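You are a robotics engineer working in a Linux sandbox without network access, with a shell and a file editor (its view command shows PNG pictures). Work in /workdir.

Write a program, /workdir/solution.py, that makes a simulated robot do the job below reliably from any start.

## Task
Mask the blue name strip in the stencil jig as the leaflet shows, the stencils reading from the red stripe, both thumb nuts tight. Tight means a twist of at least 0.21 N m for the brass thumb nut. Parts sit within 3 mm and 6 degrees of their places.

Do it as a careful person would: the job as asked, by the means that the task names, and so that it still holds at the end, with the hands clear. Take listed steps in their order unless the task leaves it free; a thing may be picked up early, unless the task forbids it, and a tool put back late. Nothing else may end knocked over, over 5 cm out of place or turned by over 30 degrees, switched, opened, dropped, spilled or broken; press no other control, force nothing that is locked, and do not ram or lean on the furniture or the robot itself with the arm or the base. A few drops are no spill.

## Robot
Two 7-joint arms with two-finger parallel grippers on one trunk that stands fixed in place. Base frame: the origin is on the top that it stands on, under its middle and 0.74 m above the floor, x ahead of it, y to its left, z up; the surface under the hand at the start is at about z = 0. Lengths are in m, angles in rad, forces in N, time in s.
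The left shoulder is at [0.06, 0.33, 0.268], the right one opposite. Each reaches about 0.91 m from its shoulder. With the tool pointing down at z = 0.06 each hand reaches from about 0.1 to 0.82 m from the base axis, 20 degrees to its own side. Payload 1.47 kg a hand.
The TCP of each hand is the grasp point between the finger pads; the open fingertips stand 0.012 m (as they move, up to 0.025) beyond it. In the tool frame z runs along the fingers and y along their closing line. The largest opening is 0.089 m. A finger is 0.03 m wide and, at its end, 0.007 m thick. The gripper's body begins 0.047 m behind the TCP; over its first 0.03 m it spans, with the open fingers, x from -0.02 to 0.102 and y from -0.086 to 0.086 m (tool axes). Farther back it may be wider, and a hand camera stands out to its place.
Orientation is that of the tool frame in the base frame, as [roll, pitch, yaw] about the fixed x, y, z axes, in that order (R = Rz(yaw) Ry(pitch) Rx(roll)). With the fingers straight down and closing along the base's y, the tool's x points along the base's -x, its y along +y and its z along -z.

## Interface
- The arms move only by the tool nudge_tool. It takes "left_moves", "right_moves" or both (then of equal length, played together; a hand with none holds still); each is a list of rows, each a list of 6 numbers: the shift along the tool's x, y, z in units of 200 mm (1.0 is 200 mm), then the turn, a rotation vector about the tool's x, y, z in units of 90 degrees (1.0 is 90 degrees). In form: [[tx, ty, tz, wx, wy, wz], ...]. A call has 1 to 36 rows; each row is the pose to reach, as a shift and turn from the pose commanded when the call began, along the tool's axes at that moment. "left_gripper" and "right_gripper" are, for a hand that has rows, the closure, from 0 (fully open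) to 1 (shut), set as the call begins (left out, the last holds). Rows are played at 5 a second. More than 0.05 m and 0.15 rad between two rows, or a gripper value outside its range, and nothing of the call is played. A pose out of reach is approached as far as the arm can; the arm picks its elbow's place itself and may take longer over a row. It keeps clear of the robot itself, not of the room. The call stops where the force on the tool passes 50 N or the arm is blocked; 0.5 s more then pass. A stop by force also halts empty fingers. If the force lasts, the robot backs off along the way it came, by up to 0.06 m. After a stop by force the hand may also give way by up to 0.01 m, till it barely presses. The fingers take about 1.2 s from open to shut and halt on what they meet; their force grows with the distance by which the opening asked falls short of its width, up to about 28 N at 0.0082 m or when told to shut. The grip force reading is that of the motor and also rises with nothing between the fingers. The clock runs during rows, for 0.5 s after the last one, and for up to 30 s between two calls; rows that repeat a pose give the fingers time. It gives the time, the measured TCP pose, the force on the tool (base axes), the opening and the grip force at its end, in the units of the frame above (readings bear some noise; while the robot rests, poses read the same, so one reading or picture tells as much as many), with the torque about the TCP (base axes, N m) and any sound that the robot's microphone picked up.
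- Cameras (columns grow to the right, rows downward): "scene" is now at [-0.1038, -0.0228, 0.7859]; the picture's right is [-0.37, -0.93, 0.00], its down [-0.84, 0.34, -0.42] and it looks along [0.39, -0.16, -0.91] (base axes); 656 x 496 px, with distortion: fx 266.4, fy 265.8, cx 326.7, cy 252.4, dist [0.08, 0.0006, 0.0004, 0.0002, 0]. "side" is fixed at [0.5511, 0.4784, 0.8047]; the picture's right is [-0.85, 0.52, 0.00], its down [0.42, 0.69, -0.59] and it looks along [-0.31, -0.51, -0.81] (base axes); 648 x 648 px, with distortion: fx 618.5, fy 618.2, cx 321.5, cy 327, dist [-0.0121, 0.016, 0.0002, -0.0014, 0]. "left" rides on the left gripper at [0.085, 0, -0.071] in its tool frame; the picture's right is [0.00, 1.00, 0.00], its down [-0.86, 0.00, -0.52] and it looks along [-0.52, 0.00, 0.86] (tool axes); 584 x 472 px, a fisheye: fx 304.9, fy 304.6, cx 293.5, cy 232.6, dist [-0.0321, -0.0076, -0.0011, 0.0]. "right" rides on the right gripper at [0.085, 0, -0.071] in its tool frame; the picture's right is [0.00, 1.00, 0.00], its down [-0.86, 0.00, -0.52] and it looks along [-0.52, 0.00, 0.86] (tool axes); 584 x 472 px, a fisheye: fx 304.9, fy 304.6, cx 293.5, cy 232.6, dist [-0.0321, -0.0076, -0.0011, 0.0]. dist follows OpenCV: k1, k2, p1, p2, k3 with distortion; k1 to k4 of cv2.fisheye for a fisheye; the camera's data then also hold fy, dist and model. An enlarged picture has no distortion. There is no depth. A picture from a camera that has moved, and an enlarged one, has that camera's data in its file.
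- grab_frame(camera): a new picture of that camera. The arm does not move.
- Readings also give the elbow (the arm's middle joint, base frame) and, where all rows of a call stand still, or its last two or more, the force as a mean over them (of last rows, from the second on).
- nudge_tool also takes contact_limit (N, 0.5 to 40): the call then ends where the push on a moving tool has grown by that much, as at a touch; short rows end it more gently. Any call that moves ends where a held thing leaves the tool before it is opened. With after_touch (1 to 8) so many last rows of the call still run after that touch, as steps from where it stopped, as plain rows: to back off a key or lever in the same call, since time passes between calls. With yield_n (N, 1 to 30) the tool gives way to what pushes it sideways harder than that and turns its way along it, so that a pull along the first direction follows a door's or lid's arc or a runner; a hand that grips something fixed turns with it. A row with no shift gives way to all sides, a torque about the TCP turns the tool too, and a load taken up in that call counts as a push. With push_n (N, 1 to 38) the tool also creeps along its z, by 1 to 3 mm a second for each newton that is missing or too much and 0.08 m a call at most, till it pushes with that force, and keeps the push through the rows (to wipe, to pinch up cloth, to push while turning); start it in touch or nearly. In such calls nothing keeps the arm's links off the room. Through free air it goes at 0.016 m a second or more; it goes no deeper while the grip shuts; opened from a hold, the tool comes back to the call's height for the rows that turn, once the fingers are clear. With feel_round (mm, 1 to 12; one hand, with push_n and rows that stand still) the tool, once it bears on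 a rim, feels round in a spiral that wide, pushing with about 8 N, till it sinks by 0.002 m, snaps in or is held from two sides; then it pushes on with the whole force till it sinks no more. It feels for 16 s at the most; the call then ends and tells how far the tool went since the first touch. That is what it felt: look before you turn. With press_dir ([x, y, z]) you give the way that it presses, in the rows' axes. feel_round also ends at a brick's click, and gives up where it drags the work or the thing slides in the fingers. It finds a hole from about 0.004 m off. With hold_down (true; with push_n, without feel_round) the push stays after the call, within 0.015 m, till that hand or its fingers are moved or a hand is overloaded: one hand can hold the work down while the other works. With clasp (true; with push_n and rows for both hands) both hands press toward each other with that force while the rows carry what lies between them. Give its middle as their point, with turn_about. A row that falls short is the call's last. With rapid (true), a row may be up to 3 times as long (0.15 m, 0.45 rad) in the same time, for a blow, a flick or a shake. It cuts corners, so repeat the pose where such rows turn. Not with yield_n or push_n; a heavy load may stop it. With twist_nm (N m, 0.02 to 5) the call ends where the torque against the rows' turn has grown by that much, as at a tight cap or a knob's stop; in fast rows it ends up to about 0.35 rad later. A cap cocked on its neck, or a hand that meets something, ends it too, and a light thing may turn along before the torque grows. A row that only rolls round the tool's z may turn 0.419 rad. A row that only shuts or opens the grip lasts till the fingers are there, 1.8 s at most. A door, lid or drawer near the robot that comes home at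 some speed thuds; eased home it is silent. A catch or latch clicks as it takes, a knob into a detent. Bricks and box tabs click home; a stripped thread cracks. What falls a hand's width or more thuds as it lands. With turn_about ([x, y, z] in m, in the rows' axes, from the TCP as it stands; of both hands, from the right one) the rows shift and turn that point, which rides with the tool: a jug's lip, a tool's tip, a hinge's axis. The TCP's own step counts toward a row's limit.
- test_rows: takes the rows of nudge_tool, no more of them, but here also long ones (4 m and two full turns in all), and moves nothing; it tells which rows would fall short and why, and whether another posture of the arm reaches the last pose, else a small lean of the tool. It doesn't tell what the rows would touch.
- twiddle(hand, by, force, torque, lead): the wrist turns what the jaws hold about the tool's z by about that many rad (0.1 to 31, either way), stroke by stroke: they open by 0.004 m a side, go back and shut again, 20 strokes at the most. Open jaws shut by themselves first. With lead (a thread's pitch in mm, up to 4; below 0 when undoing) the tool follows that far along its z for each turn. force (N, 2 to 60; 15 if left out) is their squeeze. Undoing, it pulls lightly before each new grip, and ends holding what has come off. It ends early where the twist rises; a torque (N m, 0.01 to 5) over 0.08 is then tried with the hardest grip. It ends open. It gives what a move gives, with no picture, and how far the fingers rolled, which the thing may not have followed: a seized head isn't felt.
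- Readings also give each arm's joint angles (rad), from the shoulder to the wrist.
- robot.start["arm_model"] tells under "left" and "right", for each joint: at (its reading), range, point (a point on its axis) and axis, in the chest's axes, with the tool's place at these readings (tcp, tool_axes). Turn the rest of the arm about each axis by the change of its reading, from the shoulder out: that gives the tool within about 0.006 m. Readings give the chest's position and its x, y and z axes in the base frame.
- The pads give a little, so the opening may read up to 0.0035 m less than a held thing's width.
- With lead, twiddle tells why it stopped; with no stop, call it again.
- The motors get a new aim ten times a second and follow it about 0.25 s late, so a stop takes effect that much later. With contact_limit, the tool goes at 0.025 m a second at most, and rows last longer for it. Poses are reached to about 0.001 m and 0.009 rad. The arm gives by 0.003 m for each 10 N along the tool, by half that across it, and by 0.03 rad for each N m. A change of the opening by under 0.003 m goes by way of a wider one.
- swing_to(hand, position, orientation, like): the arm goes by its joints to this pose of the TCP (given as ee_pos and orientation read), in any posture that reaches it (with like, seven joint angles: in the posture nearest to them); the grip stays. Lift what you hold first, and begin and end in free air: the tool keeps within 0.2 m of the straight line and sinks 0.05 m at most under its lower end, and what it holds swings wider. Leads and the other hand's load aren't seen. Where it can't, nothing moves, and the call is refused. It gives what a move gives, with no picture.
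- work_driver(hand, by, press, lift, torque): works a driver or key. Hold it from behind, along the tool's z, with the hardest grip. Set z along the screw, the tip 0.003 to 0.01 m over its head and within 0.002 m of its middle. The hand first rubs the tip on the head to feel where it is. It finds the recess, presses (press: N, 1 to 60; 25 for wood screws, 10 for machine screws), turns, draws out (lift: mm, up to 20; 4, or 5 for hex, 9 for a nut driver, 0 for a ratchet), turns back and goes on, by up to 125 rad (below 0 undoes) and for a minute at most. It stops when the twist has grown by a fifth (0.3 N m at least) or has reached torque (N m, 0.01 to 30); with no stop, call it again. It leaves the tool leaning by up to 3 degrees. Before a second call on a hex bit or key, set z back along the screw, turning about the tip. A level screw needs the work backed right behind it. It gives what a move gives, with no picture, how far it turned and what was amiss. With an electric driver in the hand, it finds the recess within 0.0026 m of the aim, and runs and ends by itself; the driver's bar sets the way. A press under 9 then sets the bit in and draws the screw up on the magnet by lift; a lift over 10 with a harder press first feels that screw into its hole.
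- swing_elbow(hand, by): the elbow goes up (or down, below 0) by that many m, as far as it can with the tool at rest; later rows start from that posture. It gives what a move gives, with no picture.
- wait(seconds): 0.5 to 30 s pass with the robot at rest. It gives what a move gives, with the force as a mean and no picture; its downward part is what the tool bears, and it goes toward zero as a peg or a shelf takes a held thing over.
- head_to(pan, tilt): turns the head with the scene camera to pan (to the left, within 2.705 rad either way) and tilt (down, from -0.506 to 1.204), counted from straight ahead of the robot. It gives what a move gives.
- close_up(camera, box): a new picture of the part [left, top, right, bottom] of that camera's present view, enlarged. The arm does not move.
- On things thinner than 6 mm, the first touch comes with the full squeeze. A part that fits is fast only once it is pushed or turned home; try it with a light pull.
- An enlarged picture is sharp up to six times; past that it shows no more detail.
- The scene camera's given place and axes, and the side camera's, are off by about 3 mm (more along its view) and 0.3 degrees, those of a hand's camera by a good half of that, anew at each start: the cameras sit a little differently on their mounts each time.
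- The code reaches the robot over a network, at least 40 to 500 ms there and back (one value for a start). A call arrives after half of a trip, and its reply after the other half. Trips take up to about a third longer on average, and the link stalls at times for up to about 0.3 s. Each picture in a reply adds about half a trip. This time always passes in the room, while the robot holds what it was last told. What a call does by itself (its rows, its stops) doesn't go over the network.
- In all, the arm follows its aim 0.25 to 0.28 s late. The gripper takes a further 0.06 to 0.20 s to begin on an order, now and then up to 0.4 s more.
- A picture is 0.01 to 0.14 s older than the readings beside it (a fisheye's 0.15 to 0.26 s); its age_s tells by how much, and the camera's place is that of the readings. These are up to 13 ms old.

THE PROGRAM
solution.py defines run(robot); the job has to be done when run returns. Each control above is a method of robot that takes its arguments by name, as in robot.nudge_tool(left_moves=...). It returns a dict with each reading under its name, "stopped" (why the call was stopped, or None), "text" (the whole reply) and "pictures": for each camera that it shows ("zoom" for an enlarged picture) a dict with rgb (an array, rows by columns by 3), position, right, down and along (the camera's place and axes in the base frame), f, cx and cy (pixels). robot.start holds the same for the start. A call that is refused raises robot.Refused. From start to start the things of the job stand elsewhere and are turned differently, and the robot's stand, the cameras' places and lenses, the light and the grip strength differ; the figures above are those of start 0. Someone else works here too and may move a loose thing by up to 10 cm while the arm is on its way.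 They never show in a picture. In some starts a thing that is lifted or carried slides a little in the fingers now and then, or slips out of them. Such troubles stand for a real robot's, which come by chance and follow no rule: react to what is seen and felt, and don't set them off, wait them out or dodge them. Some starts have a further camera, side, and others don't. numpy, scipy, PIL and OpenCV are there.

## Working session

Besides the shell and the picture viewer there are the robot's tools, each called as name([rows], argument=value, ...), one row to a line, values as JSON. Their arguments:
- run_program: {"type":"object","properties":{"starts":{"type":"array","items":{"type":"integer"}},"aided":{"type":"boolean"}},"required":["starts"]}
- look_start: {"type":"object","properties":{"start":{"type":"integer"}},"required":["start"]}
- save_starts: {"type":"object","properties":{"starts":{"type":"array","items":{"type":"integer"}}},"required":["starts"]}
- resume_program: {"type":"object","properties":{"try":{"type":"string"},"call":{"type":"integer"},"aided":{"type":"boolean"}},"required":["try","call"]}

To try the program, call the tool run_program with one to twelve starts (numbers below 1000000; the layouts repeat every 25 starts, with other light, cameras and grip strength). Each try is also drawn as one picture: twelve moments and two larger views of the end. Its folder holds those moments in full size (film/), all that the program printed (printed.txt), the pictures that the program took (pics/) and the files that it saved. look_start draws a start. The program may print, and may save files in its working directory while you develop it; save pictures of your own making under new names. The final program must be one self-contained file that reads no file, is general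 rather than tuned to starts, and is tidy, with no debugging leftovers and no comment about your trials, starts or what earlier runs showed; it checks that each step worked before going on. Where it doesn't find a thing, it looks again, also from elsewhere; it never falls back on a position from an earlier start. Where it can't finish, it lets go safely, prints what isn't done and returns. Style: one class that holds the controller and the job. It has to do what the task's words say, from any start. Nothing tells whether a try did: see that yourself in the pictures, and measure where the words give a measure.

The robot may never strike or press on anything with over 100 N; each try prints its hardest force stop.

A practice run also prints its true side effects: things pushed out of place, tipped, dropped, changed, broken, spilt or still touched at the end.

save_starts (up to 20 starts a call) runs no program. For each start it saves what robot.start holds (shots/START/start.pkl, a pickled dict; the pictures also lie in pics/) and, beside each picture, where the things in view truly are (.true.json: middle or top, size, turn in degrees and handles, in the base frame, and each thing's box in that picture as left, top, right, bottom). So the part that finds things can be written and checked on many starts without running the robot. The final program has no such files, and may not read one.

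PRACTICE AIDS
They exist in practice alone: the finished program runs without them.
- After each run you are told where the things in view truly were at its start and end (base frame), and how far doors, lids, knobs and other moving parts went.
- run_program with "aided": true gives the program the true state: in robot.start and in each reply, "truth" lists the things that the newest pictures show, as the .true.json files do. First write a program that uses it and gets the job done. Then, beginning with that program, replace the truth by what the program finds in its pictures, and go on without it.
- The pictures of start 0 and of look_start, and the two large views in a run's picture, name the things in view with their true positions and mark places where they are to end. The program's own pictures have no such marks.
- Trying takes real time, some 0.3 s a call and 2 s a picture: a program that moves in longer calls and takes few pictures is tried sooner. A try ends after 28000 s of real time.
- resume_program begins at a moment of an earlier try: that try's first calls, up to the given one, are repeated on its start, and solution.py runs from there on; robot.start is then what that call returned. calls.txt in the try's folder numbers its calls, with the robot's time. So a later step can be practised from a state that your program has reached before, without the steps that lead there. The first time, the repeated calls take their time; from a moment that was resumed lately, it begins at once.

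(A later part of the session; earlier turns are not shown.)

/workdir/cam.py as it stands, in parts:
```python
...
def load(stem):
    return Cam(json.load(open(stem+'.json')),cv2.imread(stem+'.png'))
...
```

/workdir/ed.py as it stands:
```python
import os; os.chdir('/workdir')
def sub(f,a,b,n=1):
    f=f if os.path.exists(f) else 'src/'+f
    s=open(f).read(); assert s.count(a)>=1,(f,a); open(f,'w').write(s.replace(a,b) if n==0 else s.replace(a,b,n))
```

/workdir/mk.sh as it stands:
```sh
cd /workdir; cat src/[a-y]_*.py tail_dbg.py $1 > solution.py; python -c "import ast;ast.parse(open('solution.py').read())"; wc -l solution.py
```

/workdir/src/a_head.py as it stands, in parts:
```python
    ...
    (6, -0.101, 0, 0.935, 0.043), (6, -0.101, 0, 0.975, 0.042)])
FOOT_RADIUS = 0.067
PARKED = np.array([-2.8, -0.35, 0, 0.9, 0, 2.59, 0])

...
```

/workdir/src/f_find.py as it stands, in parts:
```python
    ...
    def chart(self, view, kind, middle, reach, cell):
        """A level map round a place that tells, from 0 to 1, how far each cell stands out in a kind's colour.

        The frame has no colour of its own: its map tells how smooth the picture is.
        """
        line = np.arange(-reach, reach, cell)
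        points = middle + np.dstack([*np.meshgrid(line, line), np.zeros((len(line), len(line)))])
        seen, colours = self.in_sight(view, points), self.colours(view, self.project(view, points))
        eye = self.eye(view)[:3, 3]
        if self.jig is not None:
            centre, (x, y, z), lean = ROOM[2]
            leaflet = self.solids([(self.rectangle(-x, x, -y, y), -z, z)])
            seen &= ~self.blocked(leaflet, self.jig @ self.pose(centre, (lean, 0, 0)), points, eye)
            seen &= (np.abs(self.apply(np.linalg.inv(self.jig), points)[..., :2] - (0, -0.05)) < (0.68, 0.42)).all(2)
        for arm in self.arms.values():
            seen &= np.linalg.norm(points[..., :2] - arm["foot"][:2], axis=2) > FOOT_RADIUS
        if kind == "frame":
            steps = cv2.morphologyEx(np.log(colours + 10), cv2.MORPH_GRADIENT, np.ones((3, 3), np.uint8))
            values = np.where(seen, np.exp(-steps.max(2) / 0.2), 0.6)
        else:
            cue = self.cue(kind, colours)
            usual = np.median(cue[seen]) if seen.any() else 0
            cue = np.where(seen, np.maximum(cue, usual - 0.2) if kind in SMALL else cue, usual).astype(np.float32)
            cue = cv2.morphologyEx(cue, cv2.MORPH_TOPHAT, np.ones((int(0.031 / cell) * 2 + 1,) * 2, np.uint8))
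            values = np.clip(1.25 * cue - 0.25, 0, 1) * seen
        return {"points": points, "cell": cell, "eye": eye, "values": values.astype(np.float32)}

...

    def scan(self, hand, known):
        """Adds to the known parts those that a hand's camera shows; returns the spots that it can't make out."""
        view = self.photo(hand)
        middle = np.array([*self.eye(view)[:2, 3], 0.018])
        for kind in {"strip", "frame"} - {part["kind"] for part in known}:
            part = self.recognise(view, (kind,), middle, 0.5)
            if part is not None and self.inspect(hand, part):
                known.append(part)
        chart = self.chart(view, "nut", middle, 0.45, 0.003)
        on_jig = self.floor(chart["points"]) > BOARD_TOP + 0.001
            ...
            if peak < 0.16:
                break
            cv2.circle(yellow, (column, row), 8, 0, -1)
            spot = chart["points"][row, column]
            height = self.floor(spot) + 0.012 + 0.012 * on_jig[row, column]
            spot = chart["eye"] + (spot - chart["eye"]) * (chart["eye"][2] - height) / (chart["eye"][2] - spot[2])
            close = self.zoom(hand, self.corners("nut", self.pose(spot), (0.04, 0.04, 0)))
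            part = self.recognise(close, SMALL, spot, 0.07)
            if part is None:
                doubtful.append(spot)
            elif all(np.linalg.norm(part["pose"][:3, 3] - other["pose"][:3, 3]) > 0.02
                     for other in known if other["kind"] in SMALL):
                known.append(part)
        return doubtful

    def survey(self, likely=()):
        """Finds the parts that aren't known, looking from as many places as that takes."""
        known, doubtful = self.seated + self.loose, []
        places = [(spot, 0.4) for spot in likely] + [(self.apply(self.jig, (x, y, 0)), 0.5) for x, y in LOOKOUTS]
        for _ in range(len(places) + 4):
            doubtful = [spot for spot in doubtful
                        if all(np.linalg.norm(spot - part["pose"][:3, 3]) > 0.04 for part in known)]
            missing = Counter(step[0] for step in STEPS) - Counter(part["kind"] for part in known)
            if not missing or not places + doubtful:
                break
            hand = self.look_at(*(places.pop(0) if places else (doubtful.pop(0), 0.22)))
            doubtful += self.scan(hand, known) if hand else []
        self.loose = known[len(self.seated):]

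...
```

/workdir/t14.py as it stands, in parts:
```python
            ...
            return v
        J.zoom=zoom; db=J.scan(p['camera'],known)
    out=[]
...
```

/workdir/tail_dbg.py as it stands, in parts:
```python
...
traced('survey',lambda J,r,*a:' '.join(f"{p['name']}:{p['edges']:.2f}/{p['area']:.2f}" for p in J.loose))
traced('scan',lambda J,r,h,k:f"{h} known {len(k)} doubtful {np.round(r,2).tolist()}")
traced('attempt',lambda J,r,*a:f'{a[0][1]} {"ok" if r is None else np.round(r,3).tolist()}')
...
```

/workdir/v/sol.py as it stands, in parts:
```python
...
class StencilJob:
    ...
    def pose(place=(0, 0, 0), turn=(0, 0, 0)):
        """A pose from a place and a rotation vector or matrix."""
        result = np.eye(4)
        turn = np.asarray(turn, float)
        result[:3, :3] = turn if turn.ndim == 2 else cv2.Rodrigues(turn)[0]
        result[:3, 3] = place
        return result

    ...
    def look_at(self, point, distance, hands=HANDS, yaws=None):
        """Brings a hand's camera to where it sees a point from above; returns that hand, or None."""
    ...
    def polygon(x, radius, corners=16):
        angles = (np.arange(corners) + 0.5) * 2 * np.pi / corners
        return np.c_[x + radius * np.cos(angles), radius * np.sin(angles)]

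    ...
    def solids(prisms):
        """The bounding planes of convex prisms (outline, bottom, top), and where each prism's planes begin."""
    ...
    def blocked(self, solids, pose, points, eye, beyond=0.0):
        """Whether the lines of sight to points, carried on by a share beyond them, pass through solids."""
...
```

```bash
cd /workdir && python - <<'E'
from ed import sub
sub('f_find.py','''            seen &= np.linalg.norm(points[..., :2] - arm["foot"][:2], axis=2) > FOOT_RADIUS
''','''            column = self.solids([(self.polygon(0, 0.068, 10), -0.1, 0.02), (self.polygon(0, 0.05, 6), 0, 0.32)])
            seen[seen] = ~self.blocked(column, self.pose(arm["foot"]), points[seen], eye)
''')
sub('a_head.py','FOOT_RADIUS = 0.067\n','')
sub('f_find.py','''    def scan(self, hand, known):
        """Adds to the known parts those that a hand's camera shows; returns the spots that it can't make out."""''','''    def scan(self, hand, known, enough):
        """Adds to the known parts those that a hand's camera shows well enough; returns the spots left in doubt."""''')
sub('f_find.py','''            if part is None:
                doubtful.append(spot)''','''            if part is None or part["edges"] + part["area"] < enough:
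                doubtful.append(spot)''')
sub('f_find.py','''            hand = self.look_at(*(places.pop(0) if places else (doubtful.pop(0), 0.22)))
            doubtful += self.scan(hand, known) if hand else []
''','''            place, distance = places.pop(0) if places else (doubtful.pop(0), 0.22)
            hand = self.look_at(place, distance)
            doubtful += self.scan(hand, known, 1.4 if distance > 0.3 else 1.1) if hand else []
''')
sub('tail_dbg.py','lambda J,r,h,k:','lambda J,r,h,k,e:')
sub('t14.py',"J.scan(p['camera'],known)","J.scan(p['camera'],known,1.4)")
E
python t14.py | cut -c1-220; sh mk.sh;  python t10.py near,look nut 2.0 | cut -c1-200
```

```text
_start0 10 zooms [15] doubt 0 [] miss [] 10.8
_start1 10 zooms [10] doubt 0 [] miss [] 7.4
_start2 10 zooms [11] doubt 0 [] miss [] 7.3
_start3 10 zooms [10] doubt 0 [] miss [] 7.6
_start4 10 zooms [10] doubt 0 ['frame->frame 8 0.67 0.47 [341.  20.  14.]'] miss [] 5.4
_start5 10 zooms [10] doubt 0 [] miss [] 5.4
_start6 10 zooms [16] doubt 0 [] miss [] 7.2
_start7 10 zooms [11] doubt 0 [] miss [] 5.6
_start8 10 zooms [10] doubt 0 [] miss [] 5.6
_start9 10 zooms [11] doubt 0 ['one->None 2 0.91 0.98 [-388.  121.   18.]'] miss [] 6.5
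start10 10 zooms [16] doubt 0 ['one->one 14 0.88 0.77 [  47. -189.   22.]'] miss [] 7.8
start11 10 zooms [11] doubt 0 [] miss [] 5.8
start13 10 zooms [14] doubt 0 [] miss [] 8.3
start23 10 zooms [10] doubt 0 [] miss [] 6.3
1488 solution.py
('3', 17, 'near') nut 0 -> nut [0.7 0.  0. ] 4 0 0.89 0.91
nut 32 med [-0.4  0.  -0.4  0.3 78.4 94.8  0.   0. ] sd [0.5 0.6 0.1 0.4 5.8 2.4 0.  0. ] min [71.4 61.5  0.   0. ]
time 0.32819313555955887
```

run_program(starts=[0,1,2,4,6,9,19,23], aided=true)

```text
start 0: the program ran to its end; ended at 990 s after 375 calls; force stops 0; side effects: none; picture: runs/025_start0/film.png
truly, at the start (base frame, m): blue name strip middle [0.202, -0.16, 0.019], turned -90.0 degrees; arrow stencil middle [0.319, 0.231, 0.015], turned -176.0 degrees; one stencil middle [0.434, 0.219, 0.015], turned 106.0 degrees; zero stencil middle [0.405, 0.108, 0.019], turned 36.0 degrees; zero stencil middle [0.182, 0.087, 0.019], turned -117.0 degrees; letter stencil middle [0.108, 0.22, 0.01], turned 41.0 degrees; star stencil middle [0.423, -0.128, 0.019], turned -71.0 degrees; black clamp frame middle [0.262, -0.531, 0.019], turned -168.0 degrees; brass thumb nut middle [0.319, -0.36, 0.018], turned 97.0 degrees; brass thumb nut middle [0.076, -0.158, 0.009], turned -121.0 degrees; stencil leaflet middle [0.586, -0.16, 0.142], turned -90.0 degrees; stencil jig middle [0.322, -0.16, 0.036], turned -90.0 degrees; stencil work board middle [0.422, -0.16, 0.009], turned -90.0 degrees
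truly, at the end (base frame, m): blue name strip middle [0.321, -0.159, 0.031], turned -90.0 degrees; arrow stencil middle [0.322, -0.059, 0.033], turned -90.0 degrees; one stencil middle [0.321, -0.1, 0.033], turned -90.0 degrees; zero stencil middle [0.321, -0.14, 0.033], turned -90.0 degrees; zero stencil middle [0.321, -0.179, 0.033], turned -90.0 degrees; letter stencil middle [0.322, -0.22, 0.033], turned -90.0 degrees; star stencil middle [0.321, -0.259, 0.033], turned -90.0 degrees; black clamp frame middle [0.322, -0.159, 0.048], turned -90.0 degrees; brass thumb nut middle [0.322, -0.306, 0.062], turned -23.0 degrees; brass thumb nut middle [0.322, -0.014, 0.062], turned -156.0 degrees
seated 10 t 990 calls 375

start 1: the program ran to its end; ended at 892 s after 354 calls; force stops 0; side effects: none; picture: runs/025_start1/film.png
truly, at the start (base frame, m): blue name strip middle [0.219, -0.001, 0.019], turned -109.0 degrees; arrow stencil middle [0.315, 0.374, 0.015], turned 62.0 degrees; one stencil middle [0.2, 0.212, 0.015], turned 111.0 degrees; zero stencil middle [0.19, 0.306, 0.015], turned -77.0 degrees; zero stencil middle [0.288, 0.219, 0.019], turned 104.0 degrees; letter stencil middle [0.483, 0.256, 0.019], turned 110.0 degrees; star stencil middle [0.463, 0.345, 0.019], turned 152.0 degrees; black clamp frame middle [0.389, -0.38, 0.021], turned -174.0 degrees; brass thumb nut middle [0.425, -0.271, 0.018], turned 125.0 degrees; brass thumb nut middle [0.267, -0.192, 0.018], turned -3.0 degrees; stencil jig middle [0.372, -0.01, 0.036], turned -90.0 degrees; stencil work board middle [0.472, -0.01, 0.009], turned -90.0 degrees; stencil leaflet middle [0.636, -0.01, 0.142], turned -90.0 degrees
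truly, at the end (base frame, m): blue name strip middle [0.373, -0.01, 0.031], turned -90.0 degrees; arrow stencil middle [0.373, 0.089, 0.033], turned -90.0 degrees; one stencil middle [0.373, 0.05, 0.033], turned -90.0 degrees; zero stencil middle [0.373, -0.03, 0.033], turned -90.0 degrees; zero stencil middle [0.373, 0.01, 0.033], turned 90.0 degrees; letter stencil middle [0.373, -0.07, 0.033], turned -90.0 degrees; star stencil middle [0.373, -0.11, 0.033], turned -90.0 degrees; black clamp frame middle [0.373, -0.01, 0.048], turned -90.0 degrees; brass thumb nut middle [0.372, 0.136, 0.062], turned 174.0 degrees; brass thumb nut middle [0.373, -0.156, 0.062], turned 156.0 degrees
seated 10 t 892 calls 354

start 2: the program ran to its end; ended at 872 s after 335 calls; force stops 0; side effects: none; picture: runs/025_start2/film.png
truly, at the start (base frame, m): blue name strip middle [0.124, -0.079, 0.01], turned -88.0 degrees; arrow stencil middle [0.481, -0.168, 0.019], turned -67.0 degrees; one stencil middle [0.195, 0.209, 0.015], turned 12.0 degrees; zero stencil middle [0.487, 0.084, 0.019], turned 122.0 degrees; zero stencil middle [0.476, 0.275, 0.015], turned 118.0 degrees; letter stencil middle [0.104, 0.1, 0.01], turned -15.0 degrees; star stencil middle [0.37, 0.275, 0.015], turned -58.0 degrees; black clamp frame middle [0.393, -0.52, 0.015], turned 144.0 degrees; brass thumb nut middle [0.467, -0.306, 0.018], turned -111.0 degrees; brass thumb nut middle [0.153, -0.249, 0.009], turned -176.0 degrees; stencil leaflet middle [0.636, -0.11, 0.142], turned -90.0 degrees; stencil jig middle [0.372, -0.11, 0.036], turned -90.0 degrees; stencil work board middle [0.472, -0.11, 0.009], turned -90.0 degrees
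truly, at the end (base frame, m): blue name strip middle [0.371, -0.11, 0.031], turned -90.0 degrees; arrow stencil middle [0.371, -0.01, 0.033], turned -90.0 degrees; one stencil middle [0.372, -0.05, 0.033], turned -90.0 degrees; zero stencil middle [0.371, -0.089, 0.033], turned -90.0 degrees; zero stencil middle [0.371, -0.129, 0.033], turned 90.0 degrees; letter stencil middle [0.371, -0.169, 0.033], turned -90.0 degrees; star stencil middle [0.372, -0.21, 0.033], turned -90.0 degrees; black clamp frame middle [0.371, -0.11, 0.048], turned -90.0 degrees; brass thumb nut middle [0.372, 0.036, 0.062], turned -35.0 degrees; brass thumb nut middle [0.372, -0.256, 0.062], turned 86.0 degrees
seated 10 t 872 calls 335

start 4: the program ran to its end; ended at 835 s after 309 calls; force stops 0; side effects: none; picture: runs/025_start4/film.png
truly, at the start (base frame, m): blue name strip middle [0.111, -0.627, 0.016], turned 178.0 degrees; arrow stencil middle [0.025, -0.449, 0.01], turned -39.0 degrees; one stencil middle [0.178, -0.218, 0.019], turned -179.0 degrees; zero stencil middle [0.206, -0.522, 0.019], turned -176.0 degrees; zero stencil middle [0.215, -0.377, 0.019], turned -80.0 degrees; letter stencil middle [0.11, -0.476, 0.01], turned 137.0 degrees; star stencil middle [0.362, -0.266, 0.019], turned 21.0 degrees; black clamp frame middle [0.341, -0.901, 0.022], turned -179.0 degrees; brass thumb nut middle [0.417, -0.565, 0.018], turned -156.0 degrees; brass thumb nut middle [0.191, -0.795, 0.018], turned 175.0 degrees; stencil jig middle [0.322, -0.56, 0.036], turned -90.0 degrees
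truly, at the end (base frame, m): blue name strip middle [0.321, -0.559, 0.031], turned 90.0 degrees; arrow stencil middle [0.321, -0.459, 0.033], turned -90.0 degrees; one stencil middle [0.322, -0.499, 0.033], turned -90.0 degrees; zero stencil middle [0.321, -0.539, 0.033], turned 90.0 degrees; zero stencil middle [0.321, -0.579, 0.033], turned -90.0 degrees; letter stencil middle [0.322, -0.619, 0.033], turned -90.0 degrees; star stencil middle [0.321, -0.659, 0.033], turned -90.0 degrees; black clamp frame middle [0.322, -0.558, 0.048], turned 90.0 degrees; brass thumb nut middle [0.322, -0.413, 0.062], turned 178.0 degrees; brass thumb nut middle [0.322, -0.705, 0.062], turned -127.0 degrees
seated 10 t 835 calls 309

start 6: the program ran to its end; ended at 1014 s after 444 calls; force stops 0; side effects: none; picture: runs/025_start6/film.png
truly, at the start (base frame, m): blue name strip middle [0.156, 0.009, 0.018], turned 125.0 degrees; arrow stencil middle [0.084, 0.184, 0.01], turned 94.0 degrees; one stencil middle [0.372, 0.247, 0.019], turned 17.0 degrees; zero stencil middle [0.414, 0.361, 0.01], turned -113.0 degrees; zero stencil middle [0.211, 0.272, 0.019], turned -128.0 degrees; letter stencil middle [0.447, 0.19, 0.019], turned 107.0 degrees; star stencil middle [0.286, 0.349, 0.01], turned -100.0 degrees; black clamp frame middle [0.296, -0.453, 0.013], turned 85.0 degrees; brass thumb nut middle [0.405, -0.397, 0.018], turned -35.0 degrees; brass thumb nut middle [0.141, -0.148, 0.015], turned -85.0 degrees; stencil leaflet middle [0.586, -0.06, 0.142], turned -90.0 degrees; stencil work board middle [0.422, -0.06, 0.009], turned -90.0 degrees; stencil jig middle [0.322, -0.06, 0.036], turned -90.0 degrees
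truly, at the end (base frame, m): blue name strip middle [0.322, -0.059, 0.031], turned -90.0 degrees; arrow stencil middle [0.322, 0.041, 0.033], turned -90.0 degrees; one stencil middle [0.322, 0.001, 0.033], turned -90.0 degrees; zero stencil middle [0.322, -0.04, 0.033], turned 90.0 degrees; zero stencil middle [0.322, -0.079, 0.033], turned -90.0 degrees; letter stencil middle [0.323, -0.12, 0.033], turned -90.0 degrees; star stencil middle [0.322, -0.16, 0.033], turned -90.0 degrees; black clamp frame middle [0.321, -0.06, 0.048], turned -90.0 degrees; brass thumb nut middle [0.322, 0.086, 0.062], turned 54.0 degrees; brass thumb nut middle [0.321, -0.206, 0.062], turned 22.0 degrees
seated 10 t 1014 calls 444

start 9: the program ran to its end; ended at 1035 s after 451 calls; force stops 0; side effects: none; picture: runs/025_start9/film.png
truly, at the start (base frame, m): blue name strip middle [0.202, 0.04, 0.019], turned -90.0 degrees; arrow stencil middle [0.35, 0.273, 0.019], turned -132.0 degrees; one stencil middle [0.445, 0.429, 0.017], turned 89.0 degrees; zero stencil middle [0.141, 0.206, 0.015], turned -38.0 degrees; zero stencil middle [0.357, 0.369, 0.019], turned -87.0 degrees; letter stencil middle [0.469, 0.312, 0.019], turned 108.0 degrees; star stencil middle [0.342, 0.459, 0.01], turned -89.0 degrees; black clamp frame middle [0.342, -0.275, 0.022], turned 0.0 degrees; brass thumb nut middle [0.455, -0.073, 0.018], turned -91.0 degrees; brass thumb nut middle [0.087, -0.052, 0.009], turned 167.0 degrees; stencil leaflet middle [0.586, 0.04, 0.142], turned -90.0 degrees; stencil work board middle [0.422, 0.04, 0.009], turned -90.0 degrees; stencil jig middle [0.322, 0.04, 0.036], turned -90.0 degrees
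truly, at the end (base frame, m): blue name strip middle [0.322, 0.041, 0.031], turned -90.0 degrees; arrow stencil middle [0.322, 0.141, 0.033], turned -90.0 degrees; one stencil middle [0.322, 0.1, 0.033], turned -90.0 degrees; zero stencil middle [0.322, 0.021, 0.033], turned 90.0 degrees; zero stencil middle [0.322, 0.06, 0.033], turned -90.0 degrees; letter stencil middle [0.321, -0.019, 0.033], turned -90.0 degrees; star stencil middle [0.322, -0.06, 0.033], turned -90.0 degrees; black clamp frame middle [0.322, 0.041, 0.048], turned -90.0 degrees; brass thumb nut middle [0.323, 0.186, 0.062], turned -124.0 degrees; brass thumb nut middle [0.322, -0.106, 0.062], turned 116.0 degrees
seated 10 t 1035 calls 451

start 19: the program ran to its end; ended at 887 s after 342 calls; force stops 0; side effects: none; picture: runs/025_start19/film.png
truly, at the start (base frame, m): blue name strip middle [0.252, -0.11, 0.019], turned -90.0 degrees; arrow stencil middle [0.516, 0.196, 0.019], turned -170.0 degrees; one stencil middle [0.186, 0.19, 0.015], turned 116.0 degrees; zero stencil middle [0.278, 0.278, 0.015], turned 55.0 degrees; zero stencil middle [0.485, 0.114, 0.019], turned -114.0 degrees; letter stencil middle [0.47, 0.032, 0.019], turned 4.0 degrees; star stencil middle [0.415, 0.25, 0.015], turned 14.0 degrees; black clamp frame middle [0.392, -0.425, 0.022], turned 0.0 degrees; brass thumb nut middle [0.238, -0.27, 0.018], turned 98.0 degrees; brass thumb nut middle [0.508, -0.202, 0.018], turned 80.0 degrees; stencil jig middle [0.372, -0.11, 0.036], turned -90.0 degrees; stencil work board middle [0.472, -0.11, 0.009], turned -90.0 degrees; stencil leaflet middle [0.636, -0.11, 0.142], turned -90.0 degrees
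truly, at the end (base frame, m): blue name strip middle [0.373, -0.11, 0.031], turned -90.0 degrees; arrow stencil middle [0.373, -0.01, 0.033], turned -90.0 degrees; one stencil middle [0.373, -0.05, 0.033], turned -90.0 degrees; zero stencil middle [0.372, -0.13, 0.033], turned -90.0 degrees; zero stencil middle [0.373, -0.09, 0.033], turned -90.0 degrees; letter stencil middle [0.373, -0.17, 0.033], turned -90.0 degrees; star stencil middle [0.372, -0.211, 0.033], turned -90.0 degrees; black clamp frame middle [0.372, -0.11, 0.048], turned 90.0 degrees; brass thumb nut middle [0.372, -0.256, 0.062], turned -126.0 degrees; brass thumb nut middle [0.372, 0.036, 0.062], turned 25.0 degrees
seated 10 t 887 calls 342

start 23: the program ran to its end; ended at 16 s after 8 calls; force stops 5, the hardest at 63 N; side effects: none; picture: runs/025_start23/film.png
truly, at the start (base frame, m): blue name strip middle [0.234, -0.01, 0.019], turned -114.0 degrees; arrow stencil middle [0.181, 0.213, 0.015], turned 60.0 degrees; one stencil middle [0.397, 0.299, 0.019], turned -170.0 degrees; zero stencil middle [0.391, 0.415, 0.01], turned -99.0 degrees; zero stencil middle [0.215, 0.302, 0.015], turned 90.0 degrees; letter stencil middle [0.488, 0.203, 0.019], turned -173.0 degrees; star stencil middle [0.475, 0.099, 0.019], turned 144.0 degrees; black clamp frame middle [0.313, -0.331, 0.02], turned 174.0 degrees; brass thumb nut middle [0.33, -0.231, 0.018], turned -68.0 degrees; brass thumb nut middle [0.122, -0.11, 0.009], turned 2.0 degrees; stencil leaflet middle [0.636, -0.01, 0.142], turned -90.0 degrees; stencil jig middle [0.372, -0.01, 0.036], turned -90.0 degrees; stencil work board middle [0.472, -0.01, 0.009], turned -90.0 degrees
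truly, at the end (base frame, m): blue name strip middle [0.234, -0.01, 0.019], turned -114.0 degrees; arrow stencil middle [0.181, 0.213, 0.015], turned 60.0 degrees; one stencil middle [0.397, 0.299, 0.019], turned -170.0 degrees; zero stencil middle [0.391, 0.415, 0.01], turned -99.0 degrees; zero stencil middle [0.215, 0.302, 0.015], turned 90.0 degrees; letter stencil middle [0.488, 0.203, 0.019], turned -173.0 degrees; star stencil middle [0.475, 0.099, 0.019], turned 144.0 degrees; black clamp frame middle [0.313, -0.331, 0.02], turned 174.0 degrees; brass thumb nut middle [0.33, -0.231, 0.018], turned -68.0 degrees; brass thumb nut middle [0.122, -0.11, 0.009], turned 2.0 degrees
try: main(J)
         ~~~~^^^
  File "solution.py", line 1480, in main
    def main(J): J.run()
                 ~~~~~^^
  File "solution.py", line 1405, in run
    if self.find_jig() and self.calibrate():
       ~~~~~~~~~~~~~^^
  File "solution.py", line 952, in find_jig
    self.state = self.robot.head_to(pan=pan, tilt=1.1)
                 ~~~~~~~~~~~~~~~~~~^^^^^^^^^^^^^^^^^^^
  File "solution.py", line 1425, in f
    try: x=getattr(s.r,n)(**k)
           ~~~~~~~~~~~~~~^^^^^
           ~~~~~~~~~~~~^^
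Refused: no such method

seated 0 t 16 calls 8
```

```bash
cd /workdir; head -30 runs/025_start23/log.txt | cut -c1-250; cat runs/025_start23/calls.txt; python - <<'E'
import pickle
for n in range(25):
    s=pickle.load(open(f'shots/{n}/start.pkl','rb'))
    print(n,s['left_ee_pos'],s['right_ee_pos'],s.get('head pan, tilt'),list(s['pictures']))
print(pickle.load(open('shots/23/start.pkl','rb'))['text'])
E
```

```text
  #1 STOP swing_to stopped (right hand): the force on the tool passed its limit at 50 N (the readings are from after the stop); t
#1 t4 travel FAILED
  #2 STOP swing_to stopped (right hand): the force on the tool passed its limit at 50 N (the readings are from after the stop); t
#2 t5 travel FAILED
  #3 STOP swing_to stopped (right hand): the force on the tool passed its limit at 63 N (the readings are from after the stop); t
#3 t7 travel FAILED
  #4 STOP swing_to stopped (right hand): the force on the tool passed its limit at 56 N (the readings are from after the stop); t
#4 t8 travel FAILED
  #5 STOP swing_to stopped (right hand): the force on the tool passed its limit at 50 N (the readings are from after the stop); t
#5 t9 travel FAILED
  REFUSED head_to no such method
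Traceback (most recent call last):
  File "solution.py", line 1484, in run
    try: main(J)
         ~~~~^^^
  File "solution.py", line 1480, in main
    def main(J): J.run()
                 ~~~~~^^
  File "solution.py", line 1405, in run
    if self.find_jig() and self.calibrate():
       ~~~~~~~~~~~~~^^
  File "solution.py", line 952, in find_jig
    self.state = self.robot.head_to(pan=pan, tilt=1.1)
                 ~~~~~~~~~~~~~~~~~~^^^^^^^^^^^^^^^^^^^
  File "solution.py", line 1425, in f
    try: x=getattr(s.r,n)(**k)
           ~~~~~~~~~~~~~~^^^^^
1 4.2 s swing_to
2 5.4 s swing_to
3 6.8 s swing_to
4 8.0 s swing_to
5 9.3 s swing_to
6 12.6 s swing_to
7 15.8 s swing_to
0 [0.3851, 0.0706, 0.3365] [0.3882, -0.2517, 0.3363] [-0.384, 1.134] ['scene', 'right', 'left', 'side']
1 [0.4102, 0.3488, 0.2916] [0.3898, -0.036, 0.3069] [-0.086, 1.07] ['scene', 'right', 'left', 'side']
2 [0.3354, 0.2025, 0.3569] [0.4344, -0.1593, 0.2869] None ['scene', 'right', 'left', 'side']
3 [0.4186, 0.3316, 0.3029] [0.4816, -0.1202, 0.2725] None ['scene', 'right', 'left', 'side']
4 [0.384, -0.0764, 0.3205] [0.0686, -0.7304, 0.3131] None ['scene', 'right', 'left', 'side']
5 [0.3832, 0.0808, 0.3272] [0.3755, -0.27, 0.3178] None ['scene', 'right', 'left', 'side']
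6 [0.3926, 0.2456, 0.3204] [0.4583, -0.065, 0.2571] None ['scene', 'right', 'left', 'side']
7 [0.405, 0.2242, 0.3125] [0.3591, -0.1562, 0.3528] None ['scene', 'right', 'left', 'side']
8 [0.3515, 0.1723, 0.3397] [0.361, -0.1518, 0.3356] [-0.213, 1.108] ['scene', 'right', 'left', 'side']
9 [0.3531, 0.5257, 0.2478] [0.4607, 0.0448, 0.2695] None ['scene', 'right', 'left', 'side']
10 [0.4411, 0.2787, 0.2604] [0.3693, -0.1299, 0.3025] None ['scene', 'right', 'left', 'side']
11 [0.3472, 0.3853, 0.3286] [0.4617, -0.0319, 0.2824] None ['scene', 'right', 'left', 'side']
12 [0.41, 0.4775, 0.2849] [0.4626, 0.0136, 0.3547] None ['scene', 'right', 'left', 'side']
13 [0.3303, 0.21, 0.3525] [0.4306, -0.1702, 0.2587] None ['scene', 'right', 'left', 'side']
14 [0.416, 0.2027, 0.2619] [0.4405, -0.1415, 0.2844] None ['scene', 'right', 'left', 'side']
15 [0.4262, 0.1806, 0.293] [0.4166, -0.2016, 0.3191] None ['scene', 'right', 'left', 'side']
16 [0.3345, 0.3201, 0.3572] [0.4627, -0.01, 0.2585] None ['scene', 'right', 'left', 'side']
17 [0.3897, -0.0387, 0.286] [0.0684, -0.7304, 0.3264] None ['scene', 'right', 'left', 'side']
18 [0.3638, 0.4003, 0.3476] [0.4616, 0.0337, 0.3401] None ['scene', 'right', 'left', 'side']
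19 [0.3664, 0.1385, 0.326] [0.3708, -0.1259, 0.3143] [-0.099, 1.077] ['scene', 'right', 'left', 'side']
20 [0.4517, 0.1003, 0.2685] [0.4317, -0.2703, 0.3181] None ['scene', 'right', 'left', 'side']
21 [0.4256, 0.1815, 0.2696] [0.373, -0.1197, 0.3034] None ['scene', 'right', 'left', 'side']
22 [0.4162, 0.4874, 0.3186] [0.4629, 0.0104, 0.3223] None ['scene', 'right', 'left', 'side']
23 [0.3823, 0.2606, 0.341] [0.665, -0.33, 0.216] None ['scene', 'right', 'left', 'side']
24 [0.484, 0.0955, 0.3139] [0.3947, -0.2418, 0.2927] None ['scene', 'right', 'left', 'side']
time_s: 0.0
left_ee_pos: [0.3823, 0.2606, 0.341]
left_orientation: [3.141, 0.0, 3.141]
left_force: [-0.2, 0.1, -1.1]
left_ft_torque: [0.02, -0.01, -0.01]
left_grip_width: 0.0888
left_grip_force: 0.1
left_joint angles: [1.388, -0.822, -0.752, 2.15, -0.527, 1.646, -2.365]
left_elbow: [0.0636, 0.5226, 0.4945]
right_ee_pos: [0.665, -0.33, 0.216]
right_orientation: [-3.142, 0.0, 3.142]
right_force: [1.0, 0.3, 0.2]
right_ft_torque: [-0.04, 0.02, 0.01]
right_grip_width: 0.0888
right_grip_force: 0.0
right_joint angles: [-0.695, 0.707, 1.021, 1.408, -0.602, 1.358, -2.8]
right_elbow: [0.2501, -0.4321, 0.4743]
chest position: [-0.0001, 0.0001, 0.268]
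chest axes: [[1.0, 0.0, 0.0], [0.0, 1.0, 0.0], [0.0, 0.0, 1.0]]
```

View /workdir/runs/025_start23/film.png

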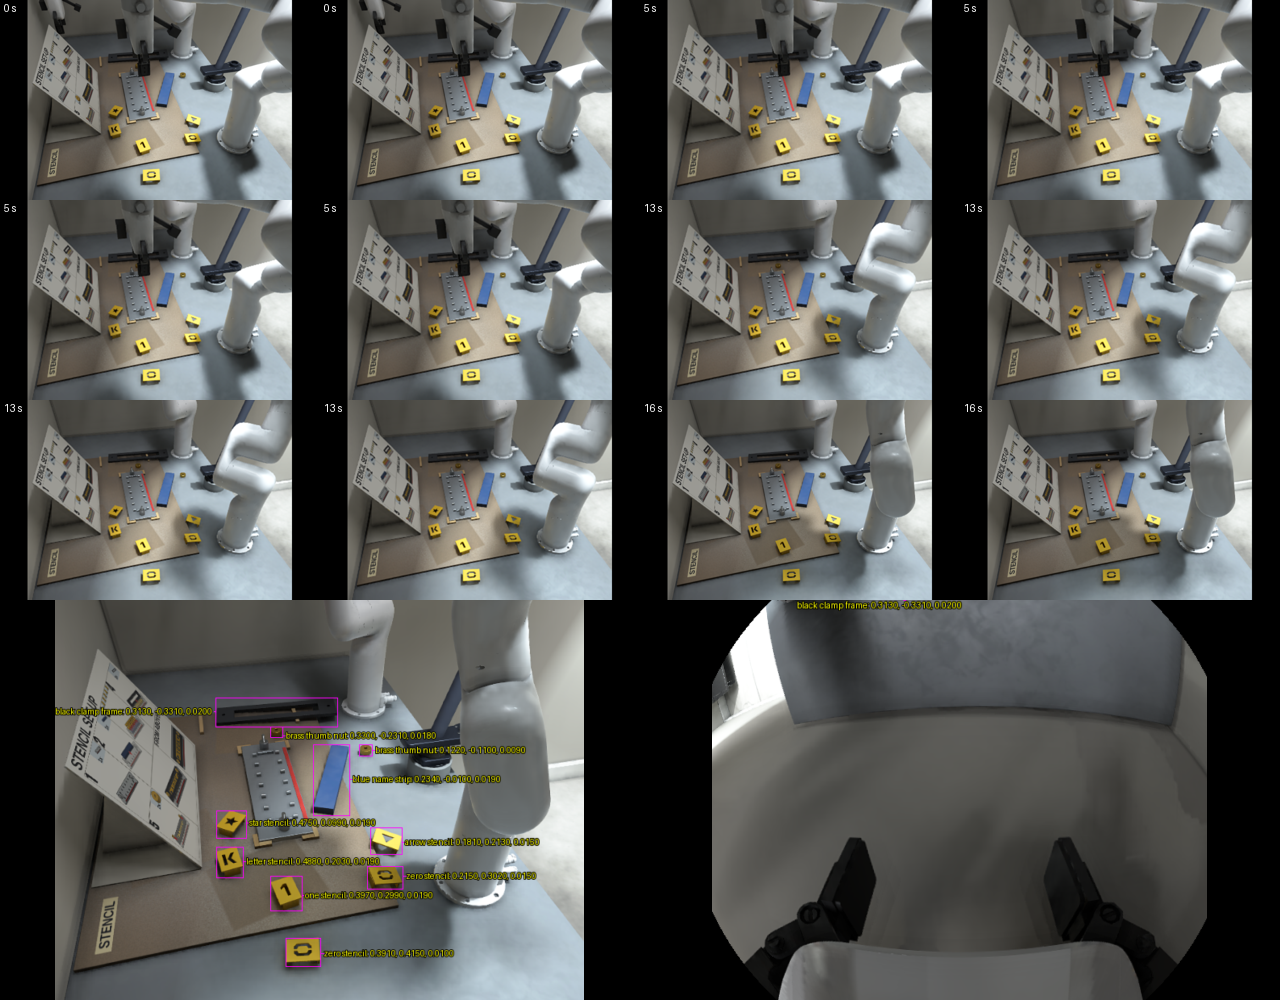

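```bash
cd /workdir; ls; wc -l src/*.py; cat mk.sh; cat tail_dbg.py
```

```text
base.py
cam.py
data.py
ed.py
helpers.py
meas.py
meas2.py
mk.sh
mock.py
mont.py
overlay.py
pics
runs
shots
solution.py
src
src_v1
start0
t1.py
t10.py
t11.py
t12.py
t13.py
t14.py
t15.py
t2.py
t3.py
t4.py
t5.py
t6.py
t7.py
t8.py
t9.py
tab.py
tail_collect.py
tail_dbg.py
tr.py
v
viz.py
x1.py
x2.py
x3.py
  123 src/a_head.py
  193 src/b_kin.py
  127 src/c_motion.py
  103 src/d_pictures.py
  167 src/e_fit.py
  255 src/f_find.py
  146 src/g_plan.py
  296 src/h_job.py
 1410 total
cd /workdir; cat src/[a-y]_*.py tail_dbg.py $1 > solution.py; python -c "import ast;ast.parse(open('solution.py').read())"; wc -l solution.py

import pickle, traceback, copy
SNAP=("jig","mount","loose","seated","held","aim","setbacks","home")
NAMES={'blue name strip':('strip','strip'),'black clamp frame':('frame','frame'),'brass thumb nut':('nut','nut')}
LOG=open('log.txt','w')
def log(*a):
    with np.printoptions(precision=1,suppress=True,linewidth=200): print(*a,file=LOG,flush=True)
class Rec:
    """Development only: logs calls and keeps the pictures."""
    def __init__(s,r): s.r=r; s.start=r.start; s.Refused=r.Refused; s.truth=r.start.get('truth') or []; s.pics=[]; s.n=0; s.t=0; s.ev=[]; s.snaps={}
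    def __getattr__(s,n):
        def f(**k):
            J=s.job; s.snaps[s.n]=copy.deepcopy({a:getattr(J,a) for a in SNAP if hasattr(J,a)})
            s.n+=1
            try: x=getattr(s.r,n)(**k)
            except s.Refused as e: log('  REFUSED',n,str(e)[:200]); raise
            s.t=x.get('time_s',s.t)
            if x.get('truth') is not None: s.truth=x['truth']
            if x.get('stopped') and 'as much as was asked' not in x['stopped']: log(f'  #{s.n} STOP',n,x['stopped'][:110])
            for key in x:
                if 'sound' in key or 'heard' in key: log(f'  #{s.n} SOUND',x[key])
            if n in('grab_frame','close_up'):
                for c,p in x['pictures'].items():
                    p=dict(p); p['rgb']=None
                    s.pics.append({'camera':k['camera'],'pic':p,'n':s.n,'truth':x.get('truth'),'w':s.job.state.get(k['camera']+'_grip_width'),'tool':s.job.tool(k['camera']) if k['camera'] in HANDS else None})
            return x
        return f
def nearest(R,pose,kind):
    c=[t for t in R.truth if NAMES.get(t['name'],(t['name'].split()[-1],))[0]==kind]
    if not c: return ''
    t=min(c,key=lambda t:np.linalg.norm(np.array(t['centre'])-pose[:3,3]))
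    return f"err {np.round((pose[:3,3]-t['centre'])*1000,1)} {t['name'].split()[0]} tilt {np.degrees(np.arccos(np.clip(pose[2,2],-1,1))):.0f}/{t['tilt']}"
def dbg(J,what,*a):
    R=J.robot; head=f'#{R.n} t{R.t:.0f} {what}'
    if what=='held':
        hand,merit,n,view,model,pose,old,new=a; d=new@np.linalg.inv(old)
        log(head,f'{merit:.2f} n{n}',(new[:3,3]-old[:3,3])*1000,J.between(np.eye(4),d)[3:]*1000,nearest(R,pose,model['kind']),'w',J.state[hand+'_grip_width'])
        R.ev.append((what,len(R.pics)-1,dict(J.held[hand]),pose))
    elif what=='plan': log(head,a[0]['name'],a[1]['hand'],'direct' if a[1]['direct'] else 'DETOUR',round(float(a[1]['cost']),2),a[0]['pose'][:3,3]*1000)
    elif what=='seen': log(head,a[0]['name'],f"{a[0]['edges']:.2f} {a[0]['area']:.2f}",nearest(R,a[0]['pose'],a[0]['kind'])); R.ev.append((what,len(R.pics)-1,dict(a[0]),a[0]['pose']))
    elif what=='shows': log(head,a[0]['name'],f'{a[1]:.2f}',a[2][[0,1,2,5]]*1000); R.ev.append((what,len(R.pics)-1,dict(a[0]),a[3]))
    elif what=='felt': log(head,round(a[1]*1000,1),J.state.get(f'the {a[0]} tool went since the first touch'))
    elif what in('lowered','twiddle'): log(head,round(a[1]*1000,1),np.array(J.state[a[0]+'_force']),np.array(J.state[a[0]+'_ft_torque'])*100)
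    elif what=='seat': log(head,a[0]*1000)
    else: log(head,*a)
StencilJob.dbg=dbg
def traced(name,show):
    f=getattr(StencilJob,name)
    def g(J,*a,**k):
        r=f(J,*a,**k); s=show(J,r,*a)
        if s is not None: log(f'#{J.robot.n} t{J.robot.t:.0f} {name}',s)
        return r
    setattr(StencilJob,name,g)
traced('calibrate',lambda J,r:f"{r} {np.round(J.jig[:2,3]*1000,1)} {np.arctan2(J.jig[0,0],-J.jig[1,0])*1000:.1f} {[np.round(J.between(np.eye(4),J.mount[h])*1000,1) for h in HANDS]}")
traced('survey',lambda J,r,*a:' '.join(f"{p['name']}:{p['edges']:.2f}/{p['area']:.2f}" for p in J.loose))
traced('scan',lambda J,r,h,k,e:f"{h} known {len(k)} doubtful {np.round(r,2).tolist()}")
traced('attempt',lambda J,r,*a:f'{a[0][1]} {"ok" if r is None else np.round(r,3).tolist()}')
traced('review',lambda J,r:f'{r}')
traced('put_back',lambda J,r,*a:'')
def why(J,r,hand,target):
    if not r and not J.state['stopped']: return f"short {np.round(J.between(J.tool(hand),target)*1000)} {[l[:150] for l in J.state['text'].split(chr(10)) if not l.startswith(('left','right','chest','time'))]}"
traced('arrived',why)
for n in('grasp','lift','bring','travel','inspect','insert','find_stud','tighten'): traced(n,lambda J,r,*a:None if r else 'FAILED')
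def resumed(robot,folder,call):
    D=pickle.load(open(f'/workdir/runs/{folder}/data.pkl','rb')); R=Rec(robot); R.start=D['start']; J=StencilJob(R); R.job=J; R.n=call
    J.state=robot.start if 'left_ee_pos' in robot.start else robot.wait(seconds=0.5)
    J.jig,J.mount=D['jig'],D['mount']; J.__dict__.update(D.get('snaps',{}).get(call,{})); J.aim={h:J.tool(h) for h in HANDS}
    return R,J
RESUME=None
def main(J): J.run()
def run(robot):
    if RESUME: R,J=resumed(robot,*RESUME)
    else: R=Rec(robot); J=StencilJob(R); R.job=J
    try: main(J)
    except Exception: print(traceback.format_exc()[-700:]); log(traceback.format_exc())
    finally:
        pickle.dump({'pics':R.pics,'ev':R.ev,'snaps':R.snaps,'jig':J.jig,'mount':J.mount,'start':{k:v for k,v in robot.start.items()}},open('data.pkl','wb'))
        print('seated',len(J.seated),'t',round(R.t),'calls',R.n)
```

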